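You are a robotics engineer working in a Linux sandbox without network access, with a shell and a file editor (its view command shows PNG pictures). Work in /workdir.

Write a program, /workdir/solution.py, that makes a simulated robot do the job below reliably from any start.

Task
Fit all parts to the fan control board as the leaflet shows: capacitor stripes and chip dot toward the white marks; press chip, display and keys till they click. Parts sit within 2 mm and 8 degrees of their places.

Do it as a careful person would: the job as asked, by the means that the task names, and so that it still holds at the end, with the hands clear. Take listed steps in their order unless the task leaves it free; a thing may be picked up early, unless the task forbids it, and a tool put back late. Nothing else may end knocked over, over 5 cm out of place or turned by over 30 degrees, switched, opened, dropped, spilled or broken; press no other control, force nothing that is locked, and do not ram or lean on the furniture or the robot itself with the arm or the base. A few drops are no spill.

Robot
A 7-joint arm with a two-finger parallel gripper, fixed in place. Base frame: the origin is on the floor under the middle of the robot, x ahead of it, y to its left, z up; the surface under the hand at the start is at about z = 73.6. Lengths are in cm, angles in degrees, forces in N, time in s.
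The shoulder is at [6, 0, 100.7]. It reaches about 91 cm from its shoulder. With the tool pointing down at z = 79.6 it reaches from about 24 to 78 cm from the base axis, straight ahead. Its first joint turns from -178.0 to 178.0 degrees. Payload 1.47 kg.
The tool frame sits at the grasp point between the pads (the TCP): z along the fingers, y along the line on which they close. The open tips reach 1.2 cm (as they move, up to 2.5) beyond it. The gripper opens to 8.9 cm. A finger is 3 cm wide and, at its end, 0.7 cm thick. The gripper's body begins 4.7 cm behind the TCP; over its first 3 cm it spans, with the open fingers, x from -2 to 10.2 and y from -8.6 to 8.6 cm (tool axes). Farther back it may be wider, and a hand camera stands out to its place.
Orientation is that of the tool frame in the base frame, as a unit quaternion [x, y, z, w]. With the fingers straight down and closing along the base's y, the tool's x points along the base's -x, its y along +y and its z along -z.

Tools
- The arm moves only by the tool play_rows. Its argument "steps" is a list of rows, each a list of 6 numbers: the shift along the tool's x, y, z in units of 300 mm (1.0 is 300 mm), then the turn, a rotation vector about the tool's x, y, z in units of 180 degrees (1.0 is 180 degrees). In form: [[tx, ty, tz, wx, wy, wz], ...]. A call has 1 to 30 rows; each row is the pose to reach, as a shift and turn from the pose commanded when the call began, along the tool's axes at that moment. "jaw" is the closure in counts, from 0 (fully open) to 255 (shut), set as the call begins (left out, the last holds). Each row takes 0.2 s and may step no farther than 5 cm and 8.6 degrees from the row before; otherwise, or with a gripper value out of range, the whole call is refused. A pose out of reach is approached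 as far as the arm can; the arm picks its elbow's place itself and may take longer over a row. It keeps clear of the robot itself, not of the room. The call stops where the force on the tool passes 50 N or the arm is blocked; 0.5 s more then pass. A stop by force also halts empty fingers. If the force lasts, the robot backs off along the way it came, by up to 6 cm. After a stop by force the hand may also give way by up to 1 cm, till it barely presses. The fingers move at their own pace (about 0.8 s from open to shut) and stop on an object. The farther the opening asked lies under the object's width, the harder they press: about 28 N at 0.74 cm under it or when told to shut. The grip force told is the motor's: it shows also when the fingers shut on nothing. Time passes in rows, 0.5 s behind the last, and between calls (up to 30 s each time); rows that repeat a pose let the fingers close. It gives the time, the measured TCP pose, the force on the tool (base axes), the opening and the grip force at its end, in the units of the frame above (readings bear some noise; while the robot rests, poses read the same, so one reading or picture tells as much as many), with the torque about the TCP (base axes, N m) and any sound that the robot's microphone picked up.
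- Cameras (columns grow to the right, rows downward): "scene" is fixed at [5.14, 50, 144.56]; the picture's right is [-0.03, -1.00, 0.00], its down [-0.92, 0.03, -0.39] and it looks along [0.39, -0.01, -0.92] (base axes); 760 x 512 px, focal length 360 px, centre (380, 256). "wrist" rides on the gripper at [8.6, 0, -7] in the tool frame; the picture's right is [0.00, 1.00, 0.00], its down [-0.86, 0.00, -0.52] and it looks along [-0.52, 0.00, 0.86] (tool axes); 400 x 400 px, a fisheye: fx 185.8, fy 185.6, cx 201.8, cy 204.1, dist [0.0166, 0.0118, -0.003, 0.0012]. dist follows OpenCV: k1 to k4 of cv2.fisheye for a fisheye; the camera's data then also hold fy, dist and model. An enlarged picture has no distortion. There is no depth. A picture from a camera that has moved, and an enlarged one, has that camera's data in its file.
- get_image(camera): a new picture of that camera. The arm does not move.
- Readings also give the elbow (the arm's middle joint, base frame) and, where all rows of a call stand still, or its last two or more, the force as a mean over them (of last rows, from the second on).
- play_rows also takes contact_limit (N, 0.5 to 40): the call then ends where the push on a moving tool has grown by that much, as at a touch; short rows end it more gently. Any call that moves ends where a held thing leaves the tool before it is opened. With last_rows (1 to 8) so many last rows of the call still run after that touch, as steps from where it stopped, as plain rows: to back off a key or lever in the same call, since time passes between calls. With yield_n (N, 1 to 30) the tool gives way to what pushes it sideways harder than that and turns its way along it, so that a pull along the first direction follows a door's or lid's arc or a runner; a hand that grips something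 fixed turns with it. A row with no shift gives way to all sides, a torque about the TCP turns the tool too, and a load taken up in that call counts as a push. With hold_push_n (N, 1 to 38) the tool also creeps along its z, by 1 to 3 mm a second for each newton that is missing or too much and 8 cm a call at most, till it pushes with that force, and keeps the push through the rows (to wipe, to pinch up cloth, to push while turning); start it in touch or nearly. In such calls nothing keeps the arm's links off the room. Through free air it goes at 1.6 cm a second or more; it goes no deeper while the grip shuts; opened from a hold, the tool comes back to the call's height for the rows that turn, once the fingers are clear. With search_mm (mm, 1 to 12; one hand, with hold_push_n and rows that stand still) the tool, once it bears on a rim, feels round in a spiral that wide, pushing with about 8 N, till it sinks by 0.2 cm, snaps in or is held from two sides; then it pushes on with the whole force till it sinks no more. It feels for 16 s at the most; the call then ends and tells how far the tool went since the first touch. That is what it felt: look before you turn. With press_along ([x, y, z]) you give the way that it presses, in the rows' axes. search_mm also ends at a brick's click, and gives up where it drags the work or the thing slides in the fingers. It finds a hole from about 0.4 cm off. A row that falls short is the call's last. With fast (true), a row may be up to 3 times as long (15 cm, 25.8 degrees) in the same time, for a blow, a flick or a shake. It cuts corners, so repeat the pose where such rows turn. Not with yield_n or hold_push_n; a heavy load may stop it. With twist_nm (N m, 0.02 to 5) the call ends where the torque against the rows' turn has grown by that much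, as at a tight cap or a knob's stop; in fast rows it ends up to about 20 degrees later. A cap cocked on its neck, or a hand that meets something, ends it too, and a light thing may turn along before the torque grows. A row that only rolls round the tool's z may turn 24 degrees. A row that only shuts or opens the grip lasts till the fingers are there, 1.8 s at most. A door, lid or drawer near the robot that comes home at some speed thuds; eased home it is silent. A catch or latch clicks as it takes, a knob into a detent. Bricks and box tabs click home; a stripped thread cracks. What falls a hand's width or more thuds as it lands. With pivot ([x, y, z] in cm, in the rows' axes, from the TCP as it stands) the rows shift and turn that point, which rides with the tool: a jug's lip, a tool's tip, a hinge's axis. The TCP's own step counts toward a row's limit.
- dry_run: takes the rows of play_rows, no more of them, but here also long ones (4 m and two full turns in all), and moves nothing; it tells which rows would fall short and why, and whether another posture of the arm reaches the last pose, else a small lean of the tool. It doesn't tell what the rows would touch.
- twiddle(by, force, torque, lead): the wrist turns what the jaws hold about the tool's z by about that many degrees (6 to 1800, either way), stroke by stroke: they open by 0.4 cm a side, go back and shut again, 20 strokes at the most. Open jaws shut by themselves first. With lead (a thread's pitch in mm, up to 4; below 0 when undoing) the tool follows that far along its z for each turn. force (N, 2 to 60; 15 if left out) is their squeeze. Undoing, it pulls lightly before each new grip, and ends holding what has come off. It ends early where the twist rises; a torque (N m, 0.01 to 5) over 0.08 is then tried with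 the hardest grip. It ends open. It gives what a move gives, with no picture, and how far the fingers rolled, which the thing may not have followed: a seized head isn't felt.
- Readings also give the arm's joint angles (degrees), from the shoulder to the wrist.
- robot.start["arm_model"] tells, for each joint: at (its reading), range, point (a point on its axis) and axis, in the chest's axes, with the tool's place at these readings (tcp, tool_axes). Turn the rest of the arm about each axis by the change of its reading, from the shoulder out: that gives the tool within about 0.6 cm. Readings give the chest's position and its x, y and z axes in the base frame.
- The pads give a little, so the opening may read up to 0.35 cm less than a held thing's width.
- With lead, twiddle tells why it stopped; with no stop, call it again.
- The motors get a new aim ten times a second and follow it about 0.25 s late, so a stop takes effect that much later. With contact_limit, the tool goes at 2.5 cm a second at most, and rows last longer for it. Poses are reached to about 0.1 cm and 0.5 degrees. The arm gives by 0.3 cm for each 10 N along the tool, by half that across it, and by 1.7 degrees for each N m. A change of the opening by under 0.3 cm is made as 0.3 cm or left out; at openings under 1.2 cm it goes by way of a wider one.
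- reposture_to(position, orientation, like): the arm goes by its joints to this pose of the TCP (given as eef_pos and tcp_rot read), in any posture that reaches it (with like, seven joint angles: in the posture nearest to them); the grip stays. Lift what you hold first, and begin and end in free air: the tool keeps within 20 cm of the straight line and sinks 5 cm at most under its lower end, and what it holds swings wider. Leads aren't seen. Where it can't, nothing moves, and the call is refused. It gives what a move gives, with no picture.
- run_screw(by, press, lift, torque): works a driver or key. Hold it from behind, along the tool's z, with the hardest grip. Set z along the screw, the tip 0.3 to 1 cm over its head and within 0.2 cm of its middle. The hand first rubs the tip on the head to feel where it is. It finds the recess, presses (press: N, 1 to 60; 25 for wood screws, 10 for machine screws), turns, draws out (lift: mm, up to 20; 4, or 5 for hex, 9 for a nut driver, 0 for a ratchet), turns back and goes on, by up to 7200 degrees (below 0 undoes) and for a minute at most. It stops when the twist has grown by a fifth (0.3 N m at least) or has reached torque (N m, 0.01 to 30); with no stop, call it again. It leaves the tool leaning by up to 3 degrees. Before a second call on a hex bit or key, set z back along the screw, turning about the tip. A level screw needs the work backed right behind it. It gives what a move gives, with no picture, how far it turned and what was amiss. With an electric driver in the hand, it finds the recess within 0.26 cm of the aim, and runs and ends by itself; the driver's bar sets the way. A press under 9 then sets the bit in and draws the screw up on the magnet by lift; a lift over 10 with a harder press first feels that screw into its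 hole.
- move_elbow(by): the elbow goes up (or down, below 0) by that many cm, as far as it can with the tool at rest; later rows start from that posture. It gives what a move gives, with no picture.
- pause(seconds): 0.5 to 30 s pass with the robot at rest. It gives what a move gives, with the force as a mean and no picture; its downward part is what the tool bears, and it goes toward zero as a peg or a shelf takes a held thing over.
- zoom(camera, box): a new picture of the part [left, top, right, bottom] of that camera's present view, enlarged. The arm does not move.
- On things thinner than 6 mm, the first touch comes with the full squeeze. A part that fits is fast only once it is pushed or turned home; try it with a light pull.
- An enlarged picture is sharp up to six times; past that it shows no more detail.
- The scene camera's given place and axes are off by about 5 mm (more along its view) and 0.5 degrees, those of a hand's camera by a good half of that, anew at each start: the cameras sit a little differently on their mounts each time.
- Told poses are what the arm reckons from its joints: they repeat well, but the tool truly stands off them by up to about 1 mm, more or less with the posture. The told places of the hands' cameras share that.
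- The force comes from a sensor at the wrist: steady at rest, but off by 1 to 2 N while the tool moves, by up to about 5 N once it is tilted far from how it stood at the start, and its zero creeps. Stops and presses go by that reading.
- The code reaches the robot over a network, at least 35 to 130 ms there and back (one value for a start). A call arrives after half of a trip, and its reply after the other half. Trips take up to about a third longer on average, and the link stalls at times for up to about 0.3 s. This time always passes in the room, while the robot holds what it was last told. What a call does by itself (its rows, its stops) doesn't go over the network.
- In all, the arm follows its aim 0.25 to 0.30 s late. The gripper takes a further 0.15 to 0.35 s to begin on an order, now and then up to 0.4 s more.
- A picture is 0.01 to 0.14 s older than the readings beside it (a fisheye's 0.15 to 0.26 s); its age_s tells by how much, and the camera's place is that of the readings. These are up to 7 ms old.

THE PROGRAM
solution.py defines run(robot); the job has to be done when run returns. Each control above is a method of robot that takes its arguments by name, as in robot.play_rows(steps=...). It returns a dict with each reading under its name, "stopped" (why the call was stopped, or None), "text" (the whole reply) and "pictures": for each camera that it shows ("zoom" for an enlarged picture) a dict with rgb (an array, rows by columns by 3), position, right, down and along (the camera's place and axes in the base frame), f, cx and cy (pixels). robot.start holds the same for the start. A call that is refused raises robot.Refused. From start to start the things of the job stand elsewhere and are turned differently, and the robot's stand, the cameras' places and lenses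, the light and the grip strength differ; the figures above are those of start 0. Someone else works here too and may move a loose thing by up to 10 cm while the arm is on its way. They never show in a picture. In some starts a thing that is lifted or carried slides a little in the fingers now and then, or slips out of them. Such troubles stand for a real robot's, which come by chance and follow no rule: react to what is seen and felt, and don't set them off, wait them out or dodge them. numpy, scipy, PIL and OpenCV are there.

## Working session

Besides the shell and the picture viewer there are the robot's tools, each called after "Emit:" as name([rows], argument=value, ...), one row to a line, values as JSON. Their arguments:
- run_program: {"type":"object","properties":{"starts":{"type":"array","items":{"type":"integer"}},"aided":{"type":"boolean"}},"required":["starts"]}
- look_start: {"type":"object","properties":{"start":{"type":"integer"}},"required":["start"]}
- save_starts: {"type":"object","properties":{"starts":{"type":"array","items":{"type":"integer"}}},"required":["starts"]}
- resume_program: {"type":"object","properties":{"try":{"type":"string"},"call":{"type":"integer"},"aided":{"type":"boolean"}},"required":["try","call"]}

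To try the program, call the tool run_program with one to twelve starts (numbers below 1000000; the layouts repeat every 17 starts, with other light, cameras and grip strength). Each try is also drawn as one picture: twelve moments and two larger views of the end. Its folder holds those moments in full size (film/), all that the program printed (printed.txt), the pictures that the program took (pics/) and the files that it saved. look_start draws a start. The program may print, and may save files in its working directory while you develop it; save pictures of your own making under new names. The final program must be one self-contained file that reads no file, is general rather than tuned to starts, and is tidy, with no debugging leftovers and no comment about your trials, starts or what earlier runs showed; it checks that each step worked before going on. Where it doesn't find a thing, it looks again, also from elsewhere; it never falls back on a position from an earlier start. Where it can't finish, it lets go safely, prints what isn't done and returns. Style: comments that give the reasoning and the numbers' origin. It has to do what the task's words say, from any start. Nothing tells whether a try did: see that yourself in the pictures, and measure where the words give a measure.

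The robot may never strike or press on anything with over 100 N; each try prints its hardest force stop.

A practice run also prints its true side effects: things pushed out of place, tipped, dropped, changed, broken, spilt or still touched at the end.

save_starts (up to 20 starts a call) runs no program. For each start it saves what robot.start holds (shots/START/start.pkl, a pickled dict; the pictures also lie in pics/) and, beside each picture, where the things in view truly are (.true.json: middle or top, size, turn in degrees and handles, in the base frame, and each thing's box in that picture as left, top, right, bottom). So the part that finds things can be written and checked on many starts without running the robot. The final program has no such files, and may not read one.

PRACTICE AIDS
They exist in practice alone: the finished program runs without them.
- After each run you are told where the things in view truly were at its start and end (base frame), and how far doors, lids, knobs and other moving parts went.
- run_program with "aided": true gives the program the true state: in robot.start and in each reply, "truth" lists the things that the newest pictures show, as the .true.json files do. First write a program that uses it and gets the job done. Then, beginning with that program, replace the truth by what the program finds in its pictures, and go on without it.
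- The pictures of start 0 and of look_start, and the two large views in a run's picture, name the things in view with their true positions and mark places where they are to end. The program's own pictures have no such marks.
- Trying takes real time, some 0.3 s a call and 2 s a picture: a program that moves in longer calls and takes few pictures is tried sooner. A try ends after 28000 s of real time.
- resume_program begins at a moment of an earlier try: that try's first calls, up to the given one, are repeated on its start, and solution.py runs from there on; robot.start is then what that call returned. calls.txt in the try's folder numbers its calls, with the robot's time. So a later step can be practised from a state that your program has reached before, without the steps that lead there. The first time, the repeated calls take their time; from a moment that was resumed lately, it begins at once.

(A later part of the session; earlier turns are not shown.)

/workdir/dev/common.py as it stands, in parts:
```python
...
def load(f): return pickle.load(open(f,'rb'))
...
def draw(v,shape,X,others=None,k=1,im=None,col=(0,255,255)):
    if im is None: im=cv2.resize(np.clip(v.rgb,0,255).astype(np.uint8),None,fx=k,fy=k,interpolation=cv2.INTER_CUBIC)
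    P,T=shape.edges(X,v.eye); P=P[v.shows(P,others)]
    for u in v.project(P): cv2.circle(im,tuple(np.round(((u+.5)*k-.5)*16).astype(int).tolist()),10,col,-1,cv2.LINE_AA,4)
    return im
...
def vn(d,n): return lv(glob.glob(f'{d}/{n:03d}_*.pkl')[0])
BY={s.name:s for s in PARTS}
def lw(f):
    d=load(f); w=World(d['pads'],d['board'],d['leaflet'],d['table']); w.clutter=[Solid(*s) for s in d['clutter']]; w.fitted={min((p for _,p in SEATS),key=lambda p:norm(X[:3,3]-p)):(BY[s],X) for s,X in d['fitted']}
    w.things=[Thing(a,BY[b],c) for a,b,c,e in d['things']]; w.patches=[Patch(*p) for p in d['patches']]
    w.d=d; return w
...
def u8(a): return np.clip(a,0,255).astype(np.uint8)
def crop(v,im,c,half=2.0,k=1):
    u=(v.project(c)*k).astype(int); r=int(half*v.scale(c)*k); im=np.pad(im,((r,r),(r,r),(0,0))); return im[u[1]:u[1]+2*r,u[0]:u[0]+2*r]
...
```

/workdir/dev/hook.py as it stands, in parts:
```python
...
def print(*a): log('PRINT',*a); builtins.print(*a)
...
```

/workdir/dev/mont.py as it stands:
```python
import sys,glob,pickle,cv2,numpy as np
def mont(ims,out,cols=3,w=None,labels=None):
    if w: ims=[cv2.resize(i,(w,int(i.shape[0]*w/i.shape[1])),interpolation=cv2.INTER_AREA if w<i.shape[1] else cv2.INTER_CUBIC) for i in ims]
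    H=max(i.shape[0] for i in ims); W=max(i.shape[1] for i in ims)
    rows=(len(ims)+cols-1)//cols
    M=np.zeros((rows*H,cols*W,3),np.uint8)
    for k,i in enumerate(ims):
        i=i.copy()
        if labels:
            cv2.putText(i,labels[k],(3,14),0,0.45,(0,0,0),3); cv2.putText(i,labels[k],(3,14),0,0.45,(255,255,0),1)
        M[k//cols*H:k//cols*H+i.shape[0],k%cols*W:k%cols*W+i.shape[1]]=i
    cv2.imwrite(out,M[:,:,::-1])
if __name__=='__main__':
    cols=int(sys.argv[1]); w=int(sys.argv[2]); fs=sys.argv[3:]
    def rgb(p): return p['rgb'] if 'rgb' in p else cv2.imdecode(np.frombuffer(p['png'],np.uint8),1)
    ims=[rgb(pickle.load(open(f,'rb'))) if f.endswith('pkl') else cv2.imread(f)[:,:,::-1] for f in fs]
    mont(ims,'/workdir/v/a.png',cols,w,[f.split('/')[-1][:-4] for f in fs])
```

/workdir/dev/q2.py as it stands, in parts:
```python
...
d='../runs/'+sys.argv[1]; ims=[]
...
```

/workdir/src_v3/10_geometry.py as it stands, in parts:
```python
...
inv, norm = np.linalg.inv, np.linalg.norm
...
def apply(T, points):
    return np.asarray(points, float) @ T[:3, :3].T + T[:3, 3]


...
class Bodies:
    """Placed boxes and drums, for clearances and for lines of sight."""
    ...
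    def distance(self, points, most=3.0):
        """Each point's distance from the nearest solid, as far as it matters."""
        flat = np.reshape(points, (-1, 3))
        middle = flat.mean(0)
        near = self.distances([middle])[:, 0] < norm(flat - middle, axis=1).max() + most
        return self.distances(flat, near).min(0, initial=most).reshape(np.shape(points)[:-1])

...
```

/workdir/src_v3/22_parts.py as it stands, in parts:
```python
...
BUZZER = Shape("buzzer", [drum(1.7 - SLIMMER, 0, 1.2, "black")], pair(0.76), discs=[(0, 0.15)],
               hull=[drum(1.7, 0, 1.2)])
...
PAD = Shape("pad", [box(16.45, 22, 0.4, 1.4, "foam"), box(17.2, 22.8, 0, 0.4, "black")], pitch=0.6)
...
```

View /workdir/runs/024_start5/film.png

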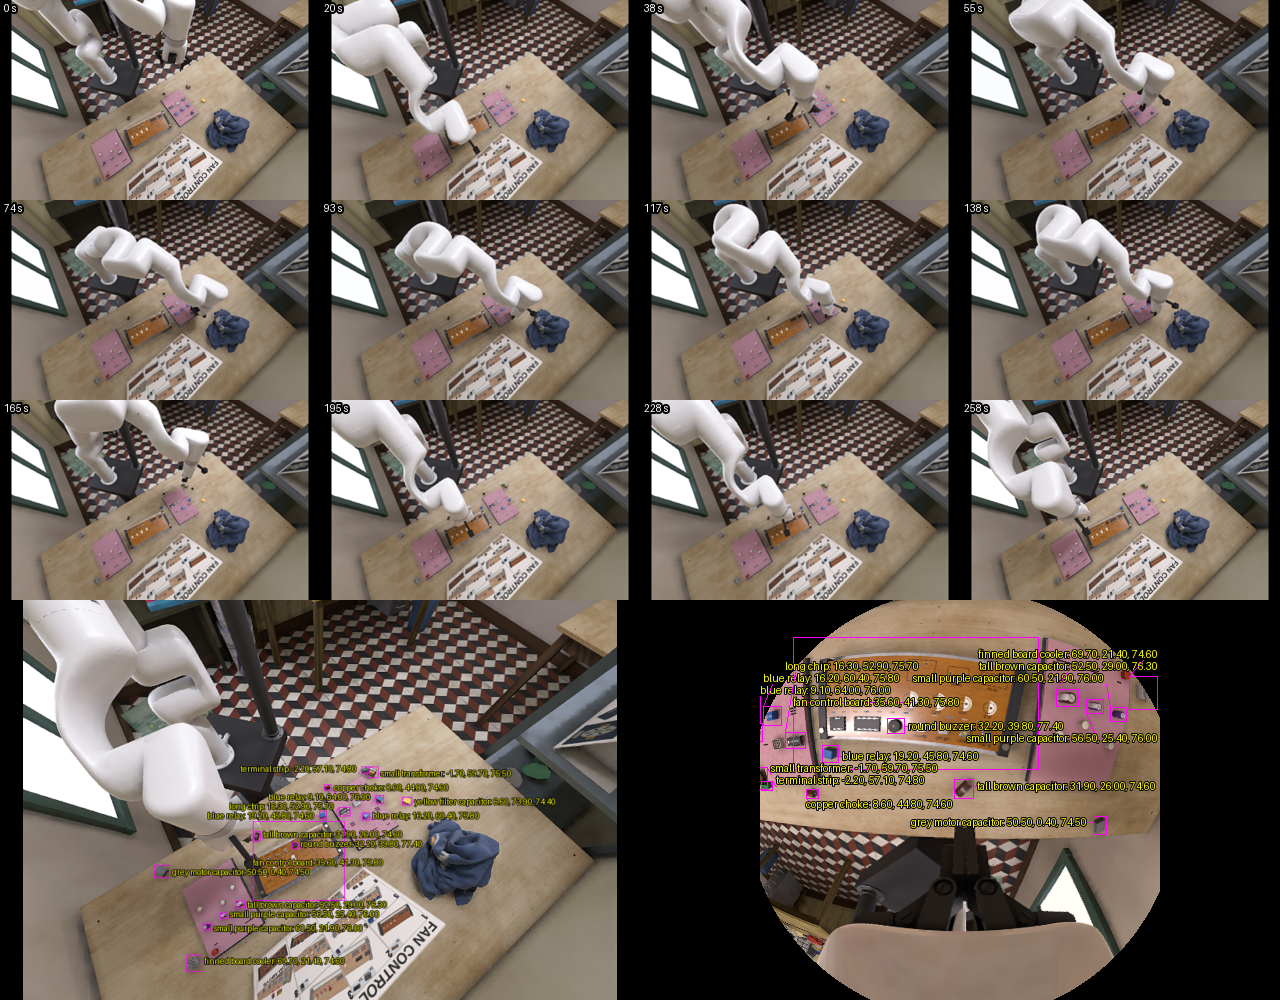

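```bash
cd /workdir; cat dev/common.py; cat src/22_parts.py; ls runs/024_start12 | head -80
```

```text
import sys,glob,pickle,time,os,json
os.environ["OMP_NUM_THREADS"]=os.environ["OPENBLAS_NUM_THREADS"]="1"
sys.path.insert(0,'/workdir/dev')
from mont import mont
import numpy as np, cv2
from collections import namedtuple
from functools import cached_property, lru_cache
from itertools import product
from scipy import ndimage
from scipy.optimize import least_squares
from scipy.spatial import ConvexHull
from scipy.spatial.transform import Rotation
np.set_printoptions(precision=3,suppress=True,linewidth=160)
for _f in sorted(glob.glob('/workdir/src/*.py')): exec(compile(open(_f).read(),_f,'exec'))
def load(f): return pickle.load(open(f,'rb'))
def mkview(p,X=np.eye(4)):
    return View(p['rgb'].astype(np.float32),p,camera_pose(p)@X,Bodies([(p['T'],sum(hand_solids(p['width'])[:2],[]))]))
def draw(v,shape,X,others=None,k=1,im=None,col=(0,255,255)):
    if im is None: im=cv2.resize(np.clip(v.rgb,0,255).astype(np.uint8),None,fx=k,fy=k,interpolation=cv2.INTER_CUBIC)
    P,T=shape.edges(X,v.eye); P=P[v.shows(P,others)]
    for u in v.project(P): cv2.circle(im,tuple(np.round(((u+.5)*k-.5)*16).astype(int).tolist()),10,col,-1,cv2.LINE_AA,4)
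    return im
def lv(f):
    p=load(f); p['rgb']=cv2.imdecode(np.frombuffer(p['png'],np.uint8),1)
    v=View(p['rgb']*p['gains'],p,camera_pose(p)@p['error'],Bodies([(p['T'],sum(hand_solids(p['width'])[:2],[]))])); v.n=int(os.path.basename(f)[:3]); v.tool=p['T']; return v
def vn(d,n): return lv(glob.glob(f'{d}/{n:03d}_*.pkl')[0])
BY={s.name:s for s in PARTS}
def lw(f):
    d=load(f); w=World(d['pads'],d['board'],d['leaflet'],d['table']); w.clutter=[Solid(*s) for s in d['clutter']]; w.fitted={min((p for _,p in SEATS),key=lambda p:norm(X[:3,3]-p)):(BY[s],X) for s,X in d['fitted']}
    w.things=[Thing(a,BY[b],c) for a,b,c,e in d['things']]; w.patches=[Patch(*p) for p in d['patches']]
    w.d=d; return w
NM={'round buzzer':BUZZER,'terminal strip':TERMINAL,'blue relay':RELAY,'small purple capacitor':PURPLE,'tall brown capacitor':BROWN,'copper choke':CHOKE,'yellow filter capacitor':YELLOW,'grey motor capacitor':GREY,'finned board cooler':COOLER,'small transformer':TRANSFORMER,'long chip':CHIP,'two-digit display':DISPLAY,'cream key cap':WHITE_KEY,'red key cap':RED_KEY}
from multiprocessing import Pool
cv2.setNumThreads(1)
def u8(a): return np.clip(a,0,255).astype(np.uint8)
def crop(v,im,c,half=2.0,k=1):
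    u=(v.project(c)*k).astype(int); r=int(half*v.scale(c)*k); im=np.pad(im,((r,r),(r,r),(0,0))); return im[u[1]:u[1]+2*r,u[0]:u[0]+2*r]
def lo(I):
    o=Bodies([]); o.__dict__.update(I['others']); return o
def cases(names):
    """(run dir, shape, pose, view numbers, truth)"""
    out=[]
    for d,k,M,rk,T,_ in load('/workdir/dev/id1.pk'):
        if M[0][1] in names and M[0][0]>.42: out.append((d,BY[M[0][1]],M[0][2],load(d+'/world.pk')['groups'][k],T))
    for f in sorted(glob.glob('../runs/*/i*.pk')):
        I=load(f)
        if I['m'][1] in names and I['m'][0]>.42: out.append((os.path.dirname(f),BY[I['m'][1]],I['m'][2],I['views'],None))
    return out


# ---------------------------------------------------------------------------
# The kit. Sizes and places were measured in calibrated close-up pictures.
# ---------------------------------------------------------------------------

SLIMMER = 0.05  # a drum looks this much thinner than the fingers find it


def pair(spacing):
    return [(-spacing / 2, 0), (spacing / 2, 0)]


def lettering(z, *rows):
    """Light print on a top, in cells of 0.04 x 0.084 cm."""
    xs, ys = spaced(0.02 * len(rows[0]), 0.04), 0.03 - spaced(0.042 * len(rows), 0.084)
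    shades = np.array([[" .+#".index(cell) for cell in row] for row in rows])
    return grid(xs, ys, [z]), shades.T.ravel()


def capacitor(name, diameter, height, spacing, colour):
    """A can with a silver top, a dark cross on that, and a light stripe."""
    radius, stripe = (diameter - SLIMMER) / 2, 35
    out = ring(spaced(180, 4))
    sleeve = np.vstack([out * radius * r + UP * height * h
                        for r, h in ((1, 0.3), (1, 0.8), (0.8, 1), (0.9, 1))])
    top = np.vstack([out * radius * r + UP * height for r in (0.35, 0.5)])
    cross = -np.exp(-((np.abs(top[:, 0]) - np.abs(top[:, 1])) / 0.05) ** 2)
    return Shape(name, [drum(2 * radius, 0, height, colour)], pair(spacing),
                 discs=[(0, 0.73 * radius)], stripe=stripe, period=360, hull=[drum(diameter, 0, height)],
                 prints=[(sleeve, np.abs(heading(sleeve.T)) < stripe), (top, cross)])


def chip():
    ends = np.vstack([ring(spaced(180, 20)) * 0.15 + [x, 0, 0.5] for x in (-1.45, 1.45)])
    body = box(3.7, 1.42, 0, 0.5, "black")
    return Shape("chip", [body], discs=[(-1.45, 0.24)], prints=[(ends, ends[:, 0] < 0)],
                 period=360, reversible=False, hull=[body, box(3.4, 1.4, -0.4, 0)])


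def display():
    frame = [[-1.2, -0.9, 0.8], [1.2, -0.9, 0.8], [1.2, 0.9, 0.8], [-1.2, 0.9, 0.8]]
    digits = [([s * x, -0.6, 0.8], [s * x, 0.6, 0.8]) for s in (-1, 1) for x in (0.8, 0.93)]
    body = box(2.5, 1.9, 0, 0.8, "white")
    return Shape("display", [body, box(2.4, 1.8, 0.76, 0.815, "glass")], period=360,
                 lines=[*zip(frame, np.roll(frame, 1, 0)), *digits],
                 reversible=False, hull=[body, box(2.2, 1.6, -0.4, 0)])


def key(name, diameter, colour):
    """A cap that is plain but for the dark bore in its underside."""
    underside = np.vstack([ring(spaced(180, 20)) * radius for radius in (0.15, 0.47)])
    return Shape(name, [drum(diameter, 0, 1.1, colour)], period=0,
                 prints=[(underside, norm(underside, axis=1) > 0.3)])


CHIP, DISPLAY = chip(), display()
WHITE_KEY, RED_KEY = key("white key", 1.23, "white"), key("red key", 1.49, "red")
TERMINAL = Shape(
    "terminal strip",
    [box(2.4, 1.2, 0, 1.05, "green")]
    + [box(0.11, 1.2, 1.05, 1.5, "green", x=0.762 * k) for k in (-1.5, -0.5, 0.5, 1.5)]
    + [drum(0.55, 1.05, 1.32, "metal", x=0.762 * k) for k in (-1, 0, 1)],
    [(0.762 * k, 0) for k in (-1, 0, 1)], reversible=False, hull=[box(2.4, 1.2, 0, 1.5)])
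BUZZER = Shape("buzzer", [drum(1.7 - SLIMMER, 0, 1.2, "black")], pair(0.76), discs=[(0, 0.15)],
               hull=[drum(1.7, 0, 1.2)])
RELAY = Shape(
    "relay", [box(1.9, 1.55, 0, 1.55, "blue")], [(-0.65, 0), (0.65, 0.5), (0.65, -0.5)],
    period=360, prints=[lettering(1.55, "   ... ....   .. ..    ..  ...     ..   ",
                                        "  .+#+.#++#. .#+.++  .+#+ +#.#+    ##.  ",
                                        "   .#+ ..#+   +#+#.    #+.#+ ++   +#++  ",
                                        "   .#+ +#+    .##+     #+.#+ #+   ##+#. ",
                                        "   .+.+##+.    +#.     ++ +#+#.  .+. +. ")])
PURPLE = capacitor("purple capacitor", 1.25, 2.0, 0.52, "purple")
BROWN = capacitor("brown capacitor", 1.6, 2.6, 0.75, "brown")
CHOKE = Shape(
    "choke",
    [drum(1.46, 0, 0.3, "iron"), drum(1.4, 0.3, 1.6, "copper"), drum(1.46, 1.6, 1.9, "iron")],
    pair(0.75), hull=[drum(1.5, 0, 1.9)])
YELLOW = Shape("yellow capacitor", [box(2.6, 1.1, 0, 1.9, "yellow")], pair(2.25))
GREY = Shape("grey capacitor", [box(3.2, 1.4, 0, 2.4, "grey")], pair(2.75))
COOLER = Shape(
    "cooler",
    [box(2.3, 0.23, 0, 2.5, "metal")]
    + [box(0.11, 1.6, 0, 2.5, "metal", x=0.365 * k) for k in range(-3, 4)],
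    pair(1.8), hull=[box(2.3, 1.6, 0, 2.5)])
TRANSFORMER = Shape(
    "transformer",
    [box(3.0, 2.6, 0, 0.45, "black"), box(3.2, 1.2, 0.45, 2.8, "iron"),
     box(2.0, 2.55, 0.45, 2.3, "yellow")],
    [(-1.0, -0.9), (1.0, -0.9), (-0.5, 0.9), (0.5, 0.9)], period=360, reversible=False,
    prints=[lettering(2.8, "    .++.  .++.  .++.   .+  +.        .+. .+++.   .+. .+.   ",
                           "   .+ .#..+ .#..#  #.  .#..#.   .   .+#+.+#.+#+  .#+ +#.   ",
                           "     .+.   .+. +#  #+   #++#    .     #+   .++    .#.++    ",
                           "    ++.   ++.  +#  #+   +##+          #+  .#+      ###.    ",
                           "   .##++ .##++  +##+    .##.   .+.    ++ .##++.    +#+     ")])
PARTS = [DISPLAY, CHIP, WHITE_KEY, RED_KEY, TERMINAL, BUZZER, RELAY, PURPLE, BROWN, CHOKE,
         YELLOW, GREY, COOLER, TRANSFORMER]
CLICKING = (DISPLAY, CHIP, WHITE_KEY, RED_KEY)

# The leaflet's steps 2 to 10: each part with its seat in the board's frame. That frame lies
# in the middle of the board's top, x toward the keys, y toward the transformer's row.
STEPS = [
    [(DISPLAY, (-10.3, -3.6, 0.58)), (CHIP, (-5.4, -3.6, 0.5))],
    [(WHITE_KEY, (x, -3.6, 0.4)) for x in (5.1, 7.8, 10.5)] + [(RED_KEY, (2.2, -3.6, 0.4))],
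    [(TERMINAL, (-10.3, 3.6, 0)), (BUZZER, (-1.2, -3.6, 0))],
    [(RELAY, (x, 0, 0)) for x in (-10.3, -6.8, -3.3)],
    [(PURPLE, (x, 0, 0)) for x in (7.1, 10.2)],
    [(BROWN, (x, -0.2, 0)) for x in (0.3, 3.8)],
    [(CHOKE, (-2.7, 3.6, 0)), (YELLOW, (-6.3, 3.6, 0))],
    [(GREY, (10.2, 3.6, 0)), (COOLER, (5.8, 3.6, 0))],
    [(TRANSFORMER, (1.3, 3.6, 0))],
]
SEATS = [entry for step in STEPS for entry in step]
HOLES = np.array([seat + pin.centre * [1, 1, 0] for shape, seat in SEATS for pin in shape.pins])
WHITE_MARKS = np.array([np.add(seat, [0.45, side * 0.5, 0]) for shape, seat in SEATS
                        if shape.stripe for side in (-1, 1)])

BOARD_HEIGHT = 3.2
BOARD = Shape(
    "board",
    [box(25, 11, -0.2, 0, "board"), box(28.4, 13.2, -BOARD_HEIGHT, -2.75, "metal")]
    + [box(1.45, 11.9, -2.75, 0.14, "black", x=x) for x in (-13.22, 13.22)]
    + [drum(0.95, 0.14, 0.5, "metal", x, y) for x in (-13.27, 13.27) for y in (-4.5, 4.5)]
    + [box(2.6, 2, 0, 0.45, "black", -10.3, -3.6), box(3.9, 2, 0, 0.45, "black", -5.4, -3.6)]
    + [solid for x in (2.2, 5.1, 7.8, 10.5) for solid in
       (box(1.2, 1.2, 0, 0.37, "metal", x, -3.6), drum(0.45, 0.37, 0.75, "yellow", x, -3.6))],
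    pitch=0.6)
BOARD.hull.append(box(23, 0.3, 0, 0.22, y=-1.9))  # the row of small resistors
PAD = Shape("pad", [box(16.45, 22, 0.4, 1.4, "foam"), box(17.2, 22.8, 0, 0.4, "black")], pitch=0.6)
# The leaflet's frame lies in its face, at the middle of its foot; it leans 30 degrees back.
LEAFLET = Shape("leaflet", [box(42.2, 30, -0.1, 0, "white", y=15)], pitch=0.9,
                lines=[([x, 0.8, 0], [x, 27.2, 0]) for x in (-10.1, 0, 10.1)]
                + [([-20, y, 0], [20, y, 0]) for y in (0.8, 9.6, 18.4, 27.2)],
                hull=[box(42.6, 30.6, -1.0, 0.1, y=15)])
LEAFLET_STAND = [box(43, 20.5, 0, 0.4, y=10), box(30, 10, 0, 14, y=14)]
LEAFLET_STANCE = pose(UP * 0.3, rot([60, 0, 0]))
TABLE = Shape("table", [box(144, 79, -3, 0, "wood")], pitch=1.5)
# The table stands in a corner of the room.
WALLS = [box(10, 300, -50, 150, x=76), box(300, 10, -50, 150, y=43.5)]
000_wide_views.pkl
001_wide_views.pkl
002_wide_views.pkl
003_board_views.pkl
004_board_views.pkl
005_track_board.pkl
006_board_views.pkl
007_board_views.pkl
008_board_views.pkl
009_board_views.pkl
010_board_views.pkl
011_board_views.pkl
012_board_views.pkl
013_board_views.pkl
014_board_views.pkl
015_board_views.pkl
016_close_views.pkl
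017_close_views.pkl
018_close_views.pkl
019_confirm.pkl
020_look_at_load.pkl
021_look_at_load.pkl
022_close_views.pkl
023_close_views.pkl
024_close_views.pkl
025_wide_views.pkl
026_wide_views.pkl
027_wide_views.pkl
028_board_views.pkl
029_board_views.pkl
calls.txt
film
film.png
h020.pk
h021.pk
i016_3_80.pk
i022_3_616.pk
log.txt
p0052.pk
pics
printed.txt
solution.py
w0042.pk
w0071.pk
```

```bash
cd /workdir/dev; cat > t1.py <<'E'
from common import *
for f in ['../runs/024_start12/p0052.pk']+sorted(glob.glob('../runs/024_start5/p0*.pk'))+sorted(glob.glob('../runs/024_start10/p0*.pk'))+sorted(glob.glob('../runs/024_start13/p0*.pk'))[:2]:
    w=lw(f); n,X=w.d['thing']; sh=BY[n]
    print(f,[apply(inv(P),X[:3,3]) for P in w.pads],[Bodies([(P,PAD.hull)]).distance(apply(X,np.array([p.centre for p in sh.pins]))) for P in w.pads])
print(BUZZER.pins)
E
python3 t1.py; cat q2.py; python3 q2.py 024_start5 4 400 16 17 18 19 20 21 22 23 24 25
```

```text
../runs/024_start12/p0052.pk [array([-8.605,  7.916,  1.392]), array([-61.273,   8.39 ,   1.392])] [array([0.354, 0.347], dtype=float32), array([3., 3.], dtype=float32)]
../runs/024_start5/p0051.pk [array([-3.828,  8.245,  1.454]), array([-56.528,   8.34 ,   1.454])] [array([-0.197, -0.193], dtype=float32), array([3., 3.], dtype=float32)]
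../runs/024_start5/p0064.pk [array([-3.816,  8.258,  1.458]), array([-56.516,   8.353,   1.458])] [array([-0.193, -0.189], dtype=float32), array([3., 3.], dtype=float32)]
../runs/024_start5/p0098.pk [array([-4.25 ,  7.705,  1.717]), array([-56.95 ,   7.801,   1.718])] [array([0.045, 0.092], dtype=float32), array([3., 3.], dtype=float32)]
../runs/024_start5/p0126.pk [array([-16.847,  -6.379,   0.468]), array([-69.56 ,  -6.272,   0.468])] [array([3., 3.], dtype=float32), array([3., 3.], dtype=float32)]
../runs/024_start10/p0062.pk [array([49.806,  3.064,  1.405]), array([-2.267,  3.179,  1.404])] [array([3., 3.], dtype=float32), array([-0.246, -0.246], dtype=float32)]
../runs/024_start10/p0075.pk [array([49.842,  3.095,  1.404]), array([-2.23 ,  3.21 ,  1.404])] [array([3., 3.], dtype=float32), array([-0.246, -0.246], dtype=float32)]
../runs/024_start13/p0078.pk [array([50.824,  3.129,  1.364]), array([-2.091,  2.676,  1.364])] [array([3., 3.], dtype=float32), array([-0.289, -0.281], dtype=float32)]
../runs/024_start13/p0093.pk [array([50.815,  3.083,  1.364]), array([-2.101,  2.63 ,  1.364])] [array([3., 3.], dtype=float32), array([-0.289, -0.282], dtype=float32)]
[Solid(centre=array([-0.38,  0.  , -0.25]), half=array([0.045, 0.045, 0.25 ]), round=True, colour=None), Solid(centre=array([ 0.38,  0.  , -0.25]), half=array([0.045, 0.045, 0.25 ]), round=True, colour=None)]
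from common import *
d='../runs/'+sys.argv[1]; ims=[]
for n in sys.argv[4:]:
    v=vn(d,int(n)); im=u8(v.rgb); im=cv2.resize(im,(int(sys.argv[3]),)*2,interpolation=cv2.INTER_AREA); cv2.putText(im,n,(5,20),0,.6,(255,255,0),2); ims.append(im)
c=int(sys.argv[2])
while len(ims)%c: ims.append(0*ims[0])
cv2.imwrite('../v/a.png',np.vstack([np.hstack(ims[i:i+c]) for i in range(0,len(ims),c)])[...,::-1])
```

View /workdir/v/a.png

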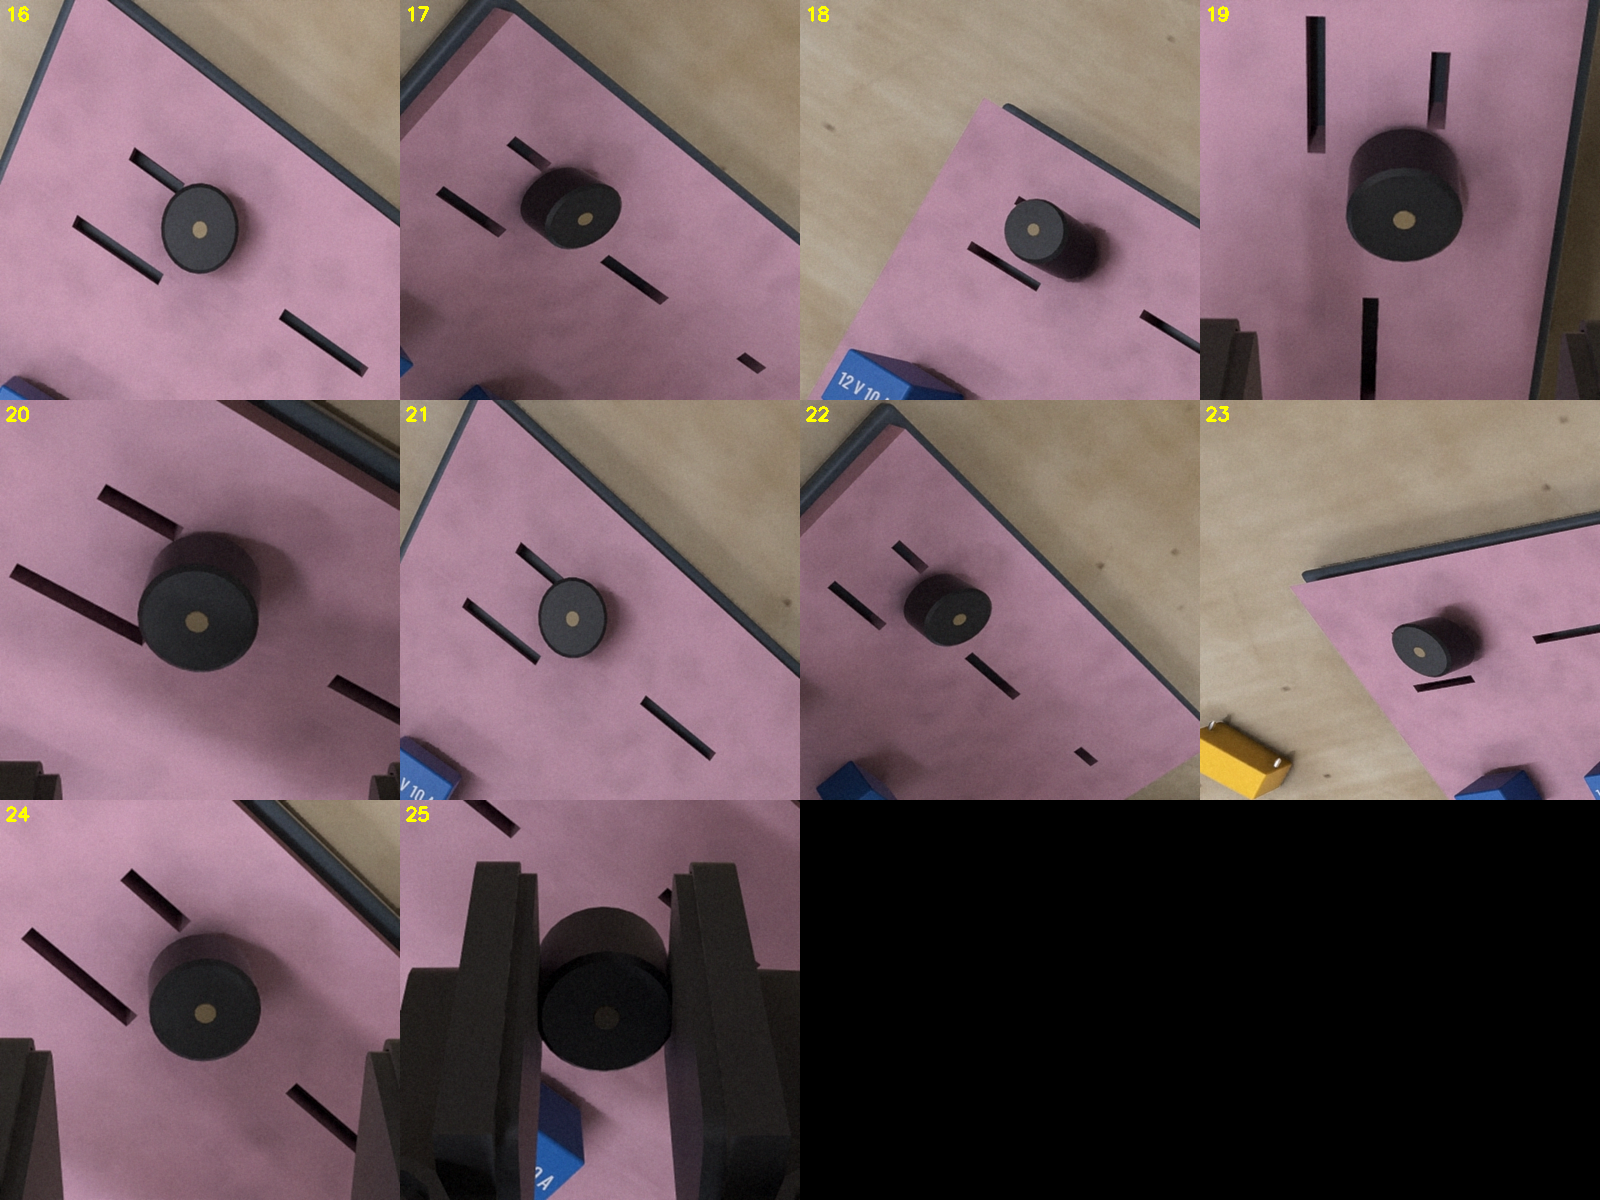

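```bash
cd /workdir/dev; cat > t2.py <<'E'
from common import *
d='../runs/'+sys.argv[1]; rows=[]
for f in sys.argv[2:]:
    I=load(glob.glob(f'{d}/i{f}*.pk')[0]); sc,n,X,cl=I['m']; sh=BY[n]; print(sc,n,cl,X[:3,:3].round(2).tolist())
    for k in I['views']:
        v=vn(d,k); c=apply(X,sh.middle); h=sh.radius+.5
        rows.append(np.vstack([cv2.resize(crop(v,im,c,h),(260,260),interpolation=cv2.INTER_CUBIC) for im in (u8(v.rgb*1.3),draw(v,sh,X))]))
while len(rows)%6 and len(rows)>6: rows.append(0*rows[0])
cv2.imwrite('../v/a.png',np.vstack([np.hstack(rows[i:i+6]) for i in range(0,len(rows),6)])[...,::-1])
E
python3 t2.py 024_start13 034_3 040_6; cat ../src/45_identify.py
```

```text
0.6718029801526408 purple capacitor True [[-0.54, 0.66, -0.52], [0.33, -0.41, -0.85], [-0.78, -0.63, -0.0]]
0.4458522697418951 purple capacitor False [[-0.28, 0.43, 0.86], [0.47, -0.72, 0.51], [0.84, 0.54, -0.0]]


# ---------------------------------------------------------------------------
# Telling which part lies somewhere, and how
# ---------------------------------------------------------------------------

# Each colour's tones (brightness against the picture's median) and their spreads.
COLOURS = {
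    "black": ((-1.0, 0.02, 0.02), (0.35, 0.06, 0.10)),
    "iron": ((-0.7, 0.05, -0.03), (0.40, 0.10, 0.13)),
    "grey": ((-0.4, -0.01, 0.07), (0.33, 0.05, 0.07)),
    "glass": ((-0.4, 0.03, 0.05), (0.60, 0.06, 0.07)),
    "metal": ((-0.35, 0.01, -0.01), (0.50, 0.06, 0.08)),
    "silver": ((0.15, 0.0, 0.04), (0.30, 0.06, 0.08)),
    "white": ((0.1, 0.05, -0.03), (0.35, 0.08, 0.07)),
    "red": ((-0.7, 0.95, 0.02), (0.35, 0.25, 0.20)),
    "copper": ((-1.15, 0.76, -0.5), (0.40, 0.22, 0.32)),
    "brown": ((-1.05, 0.27, -0.1), (0.35, 0.11, 0.13)),
    "yellow": ((-0.35, 0.15, -0.88), (0.40, 0.09, 0.30)),
    "green": ((-0.75, -0.53, -0.36), (0.35, 0.20, 0.15)),
    "blue": ((-0.45, -0.36, 0.52), (0.40, 0.20, 0.15)),
    "purple": ((-0.75, 0.35, 0.45), (0.35, 0.15, 0.18)),
}
SURE, LIKELY = 0.48, 0.36  # parts score over 0.5; knots, print and folds of cloth under 0.35
SEATED = 0.22  # among its neighbours on the board a part scores over 0.3, an empty seat 0.1
Match = namedtuple("Match", "score shape pose way_is_clear", defaults=[False])


def likeness(found, colours):
    """From 1 where tones are those of the named colours, to 0."""
    mean, spread = np.array([COLOURS[name] for name in colours]).transpose(1, 0, 2)
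    return 1 / (1 + ((((found - mean) / spread) ** 2).sum(-1) / 5) ** 3)


def colour_support(shape, X, views, others):
    found = [np.zeros(1)]
    for view in views:
        points, colours = shape.skin(X, view.eye)
        seen = view.shows(points, others)
        if seen.any():
            found.append(likeness(view.tones_at(points[seen]), colours[seen]))
    return np.concatenate(found).mean()


def print_support(shape, X, views, others):
    """How well the shades on the part agree with its marks: summed correlations."""
    score = 0.0
    for view, (points, shades) in product(views, shape.prints):
        seen = (view.shows(apply(X, points), others)
                & ~shape.bodies.hide(apply(inv(X), view.eye), points, -0.02))
        if seen.sum() > 10:
            found = view.tones_at(apply(X, points[seen]))[:, 0]
            expected = shades[seen] - shades[seen].mean()
            # The 0.1 keeps mere shading from counting as a mark; a missing mark counts against.
            agreement = np.mean(found * expected) / np.hypot(found.std(), 0.1)
            score += (agreement - 0.25 * expected.std()) / shades.std()
    return score


def pin_support(shape, X, views, others):
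    """Above zero if the pins show where they should, below if they are missing there."""
    score = 0.0
    for view, pin in product(views, shape.pins):
        points = pin.centre + np.outer(np.linspace(-0.2, 0.15, 6), UP)
        hidden = shape.bodies.hide(apply(inv(X), view.eye), points, 0.06)
        points = apply(X, points)
        aside = np.cross(X[:3, 2], unit(points[0] - view.eye))  # short for a pin seen end on
        left, on, right = sample(view.streaks, view.project(
            points + np.outer([-0.15, 0, 0.15], unit(aside))[:, None]))
        seen = view.shows(points, others) & ~hidden
        score += np.mean((on - np.minimum(left, right) - 0.2) * seen) * norm(aside)
    return score


def aligned(shape, X, views, others):
    """The views, each shifted to fit the part: the arm's told poses are off by up to 0.1 cm."""
    views = [copy(view) for view in views]
    for view in views:
        sight = rot(swing(UP, X[:3, 3] - view.eye + 1e-3))
        Y = refine(shape, X, [view], [0.1, 0.1, 0.001, 0.01, 0.01, 0.01], sight, others, 0.07)
        view.set_camera(pose((X - Y)[:3, 3]) @ view.camera)
    return views


def way_round(shape, X, views, others, hard_floor):
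    """The likeliest of the poses that have the same outline, and whether it clearly leads."""
    def merit(Y):
        return pin_support(shape, Y, views, others) + print_support(shape, Y, views, others)

    if shape.round and shape.pins and 0.3 < X[2, 2] < 0.95:
        # Tipped, it stands on its rim and both pins.
        return X @ spin(heading(X[2]) + 90), True
    flips = [X, X @ pose(2 * shape.middle, turns(0, 180))][:1 + shape.reversible]
    flips = [Y for Y in flips if apply(Y, UP * shape.foot)[2] > hard_floor - 0.25] or flips
    poses = [Y @ spin(roll) for Y in flips for roll in range(0, shape.period or 1, 6 if shape.round else 180)]
    merits = np.array([merit(Y) + 0.35 * Y[2, 2] for Y in poses])  # parts seldom stand on their heads
    X = poses[merits.argmax()]
    lead = merits.max() - merits[[shape.misfit(X, Y) > 15 for Y in poses]].max(initial=-9)
    if shape.round and shape.pins:
        X = max((X @ spin(roll) for roll in np.arange(-4.5, 5, 1.5)), key=merit)
    return X, lead > 0.25 or X[2, 2] > 0.95  # upright, it shows no more from elsewhere


def stances(shape, sunk):
    """One rest for each way of lying that looks different; also with its pins sunk, if asked."""
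    found = {}
    for X, _ in [(pose(), 90)] * bool(sunk) + shape.rests:
        key = np.round([X[2, 2], X[2, 3] / 2, abs(X[2, 0]) * (not shape.round)], 1)
        found.setdefault(tuple(key), X)
    return list(found.values())


class Search:
    """Slides a part's edges over views of a patch, at every yaw."""

    SCALE = 12  # pixels per cm

    def __init__(self, views, cells):
        """cells: points on the ground; the part's middle lies over one of them, or nearly."""
        self.centre = cells.mean(0) + 0.8 * UP
        reach = min(np.abs(cells - self.centre)[:, :2].max() + 0.8, 5.0)
        self.steps = round(reach * self.SCALE)
        steps = np.arange(-self.steps, self.steps + 1) / self.SCALE
        self.shifts = grid(-steps, steps, [0])[:, [1, 0, 2]]
        self.allowed = norm((self.centre + self.shifts[:, None] - cells)[..., :2], axis=2).min(1) < 0.8
        self.tones = np.array([view.tones_at(self.centre + self.shifts[self.allowed])
                               for view in views])
        self.flats = [view.from_above(self.centre, reach + 3.5, self.SCALE) for view in views]
        self.windows = []
        for flat in self.flats:
            n = len(flat.valid)
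            pixels = grid(range(n), range(n))[:, ::-1].reshape(n, n, 2)
            slopes = np.array([flat.slope_across(pixels, np.tile(normal[:2], (n, 1)))
                               for normal in ring(np.arange(8) * 22.5)], np.float32) ** 2
            maps = [blur(m * flat.valid, 0.7) for m in slopes / (slopes + (4 * flat.grain) ** 2)]
            self.windows.append(np.lib.stride_tricks.sliding_window_view(
                np.array(maps), [len(steps)] * 2, (1, 2)))

    def may_be(self, shape):
        """Whether 0.15 square cm of the patch have the colour of the part's bulk."""
        colour = max(shape.solids, key=lambda solid: solid.half.prod()).colour
        return (likeness(self.tones, [colour]) > 0.6).sum(1).mean() > 0.15 * self.SCALE ** 2

    def slide(self, shape, X):
        total = count = 0
        for flat, windows in zip(self.flats, self.windows):
            points, tangents = shape.edges(X, flat.eye)
            points, tangents = (a[::len(a) // 100 + 1] for a in (points, tangents))
            pixels = flat.project(points)
            ways = heading((flat.project(points + 0.01 * tangents) - pixels).T)
            u, v = np.clip(np.round(pixels).astype(int) - self.steps, 0, windows.shape[1] - 1).T
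            total = total + windows[np.round(ways / 22.5 + 4).astype(int) % 8, v, u].sum(0)
            count += len(points)
        scores = total.ravel() * self.allowed / count
        return Match(scores.max(), shape, pose(self.shifts[scores.argmax()]) @ X)

    def matches(self, shape, floor, sunk):
        """The best rough pose for each of the part's stances."""
        for stance in stances(shape, sunk):
            span = 360 if abs(stance[2, 2]) < 0.99 else 1 if shape.round else 180
            tried = []
            for yaw in range(0, span, 9):
                X = spin(yaw) @ stance
                X[:3, 3] += [*(self.centre - apply(X, shape.middle))[:2], floor]
                tried.append(self.slide(shape, X))
            yield max(tried, key=lambda match: match.score)


def fit_lying(shape, X, views, others):
    """A part's exact pose; it may lean on something or hang in the foam, if that fits better."""
    # The two edges of a flange, 0.3 cm apart, are easily taken for each other, and fins fit
    # anywhere along their length.
    starts = [X @ pose(UP * z) for z in ((0, -0.3, 0.3) if shape in (CHOKE, COOLER) else (0,))]
    X = max((refine(shape, Y, views, [0.3, 0.3, 0.1, 0.01, 0.01, 8], others=others) for Y in starts),
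            key=lambda Y: edge_support(shape, Y, views, others))
    free = refine(shape, X, views, [0.3, 0.3, 0.3, 10, 10, 8], others=others, reach=0.15)
    better = edge_support(shape, free, views, others) > 1.1 * edge_support(shape, X, views, others)
    return free if better and angle_between(free[2, :3], X[2, :3]) > 3 else X


def rate(shape, X, views, others):
    return edge_support(shape, X, views, others) * colour_support(shape, X, views, others) ** 0.5


def stands_right(shape, X, views, others):
    """Whether the views show a part in its seat, and its marks not on the wrong side."""
    views = aligned(shape, X, views, others)
    lead = print_support(shape, X, views, others) - print_support(shape, X @ spin(180), views, others)
    return rate(shape, X, views, others) > SEATED and lead > -0.5


def identify(views, cells, floors, others, shapes):
    """The part that a patch most likely is. floors: heights, each with whether it takes pins."""
    search = Search(views, cells)
    rough = [(match, floor - 9 * sunk) for shape in filter(search.may_be, shapes)
             for floor, sunk in floors for match in search.matches(shape, floor, sunk)]
    rough.sort(key=lambda entry: -entry[0].score * colour_support(*entry[0][1:3], views, others) ** 0.5)
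    found = [Match(0.0, None, None)]
    for match, hard_floor in rough[:5]:
        shape, X = match.shape, fit_lying(match.shape, match.pose, views, others)
        X, sure = way_round(shape, X, aligned(shape, X, views, others), others, hard_floor)
        X = fit_lying(shape, X, views, others)
        score = rate(shape, X, aligned(shape, X, views, others), others)
        found.append(Match(score * (0.9 if X[2, 2] < -0.9 else 1), shape, X, sure))  # seldom upside down
    return max(found, key=lambda match: match.score)
```

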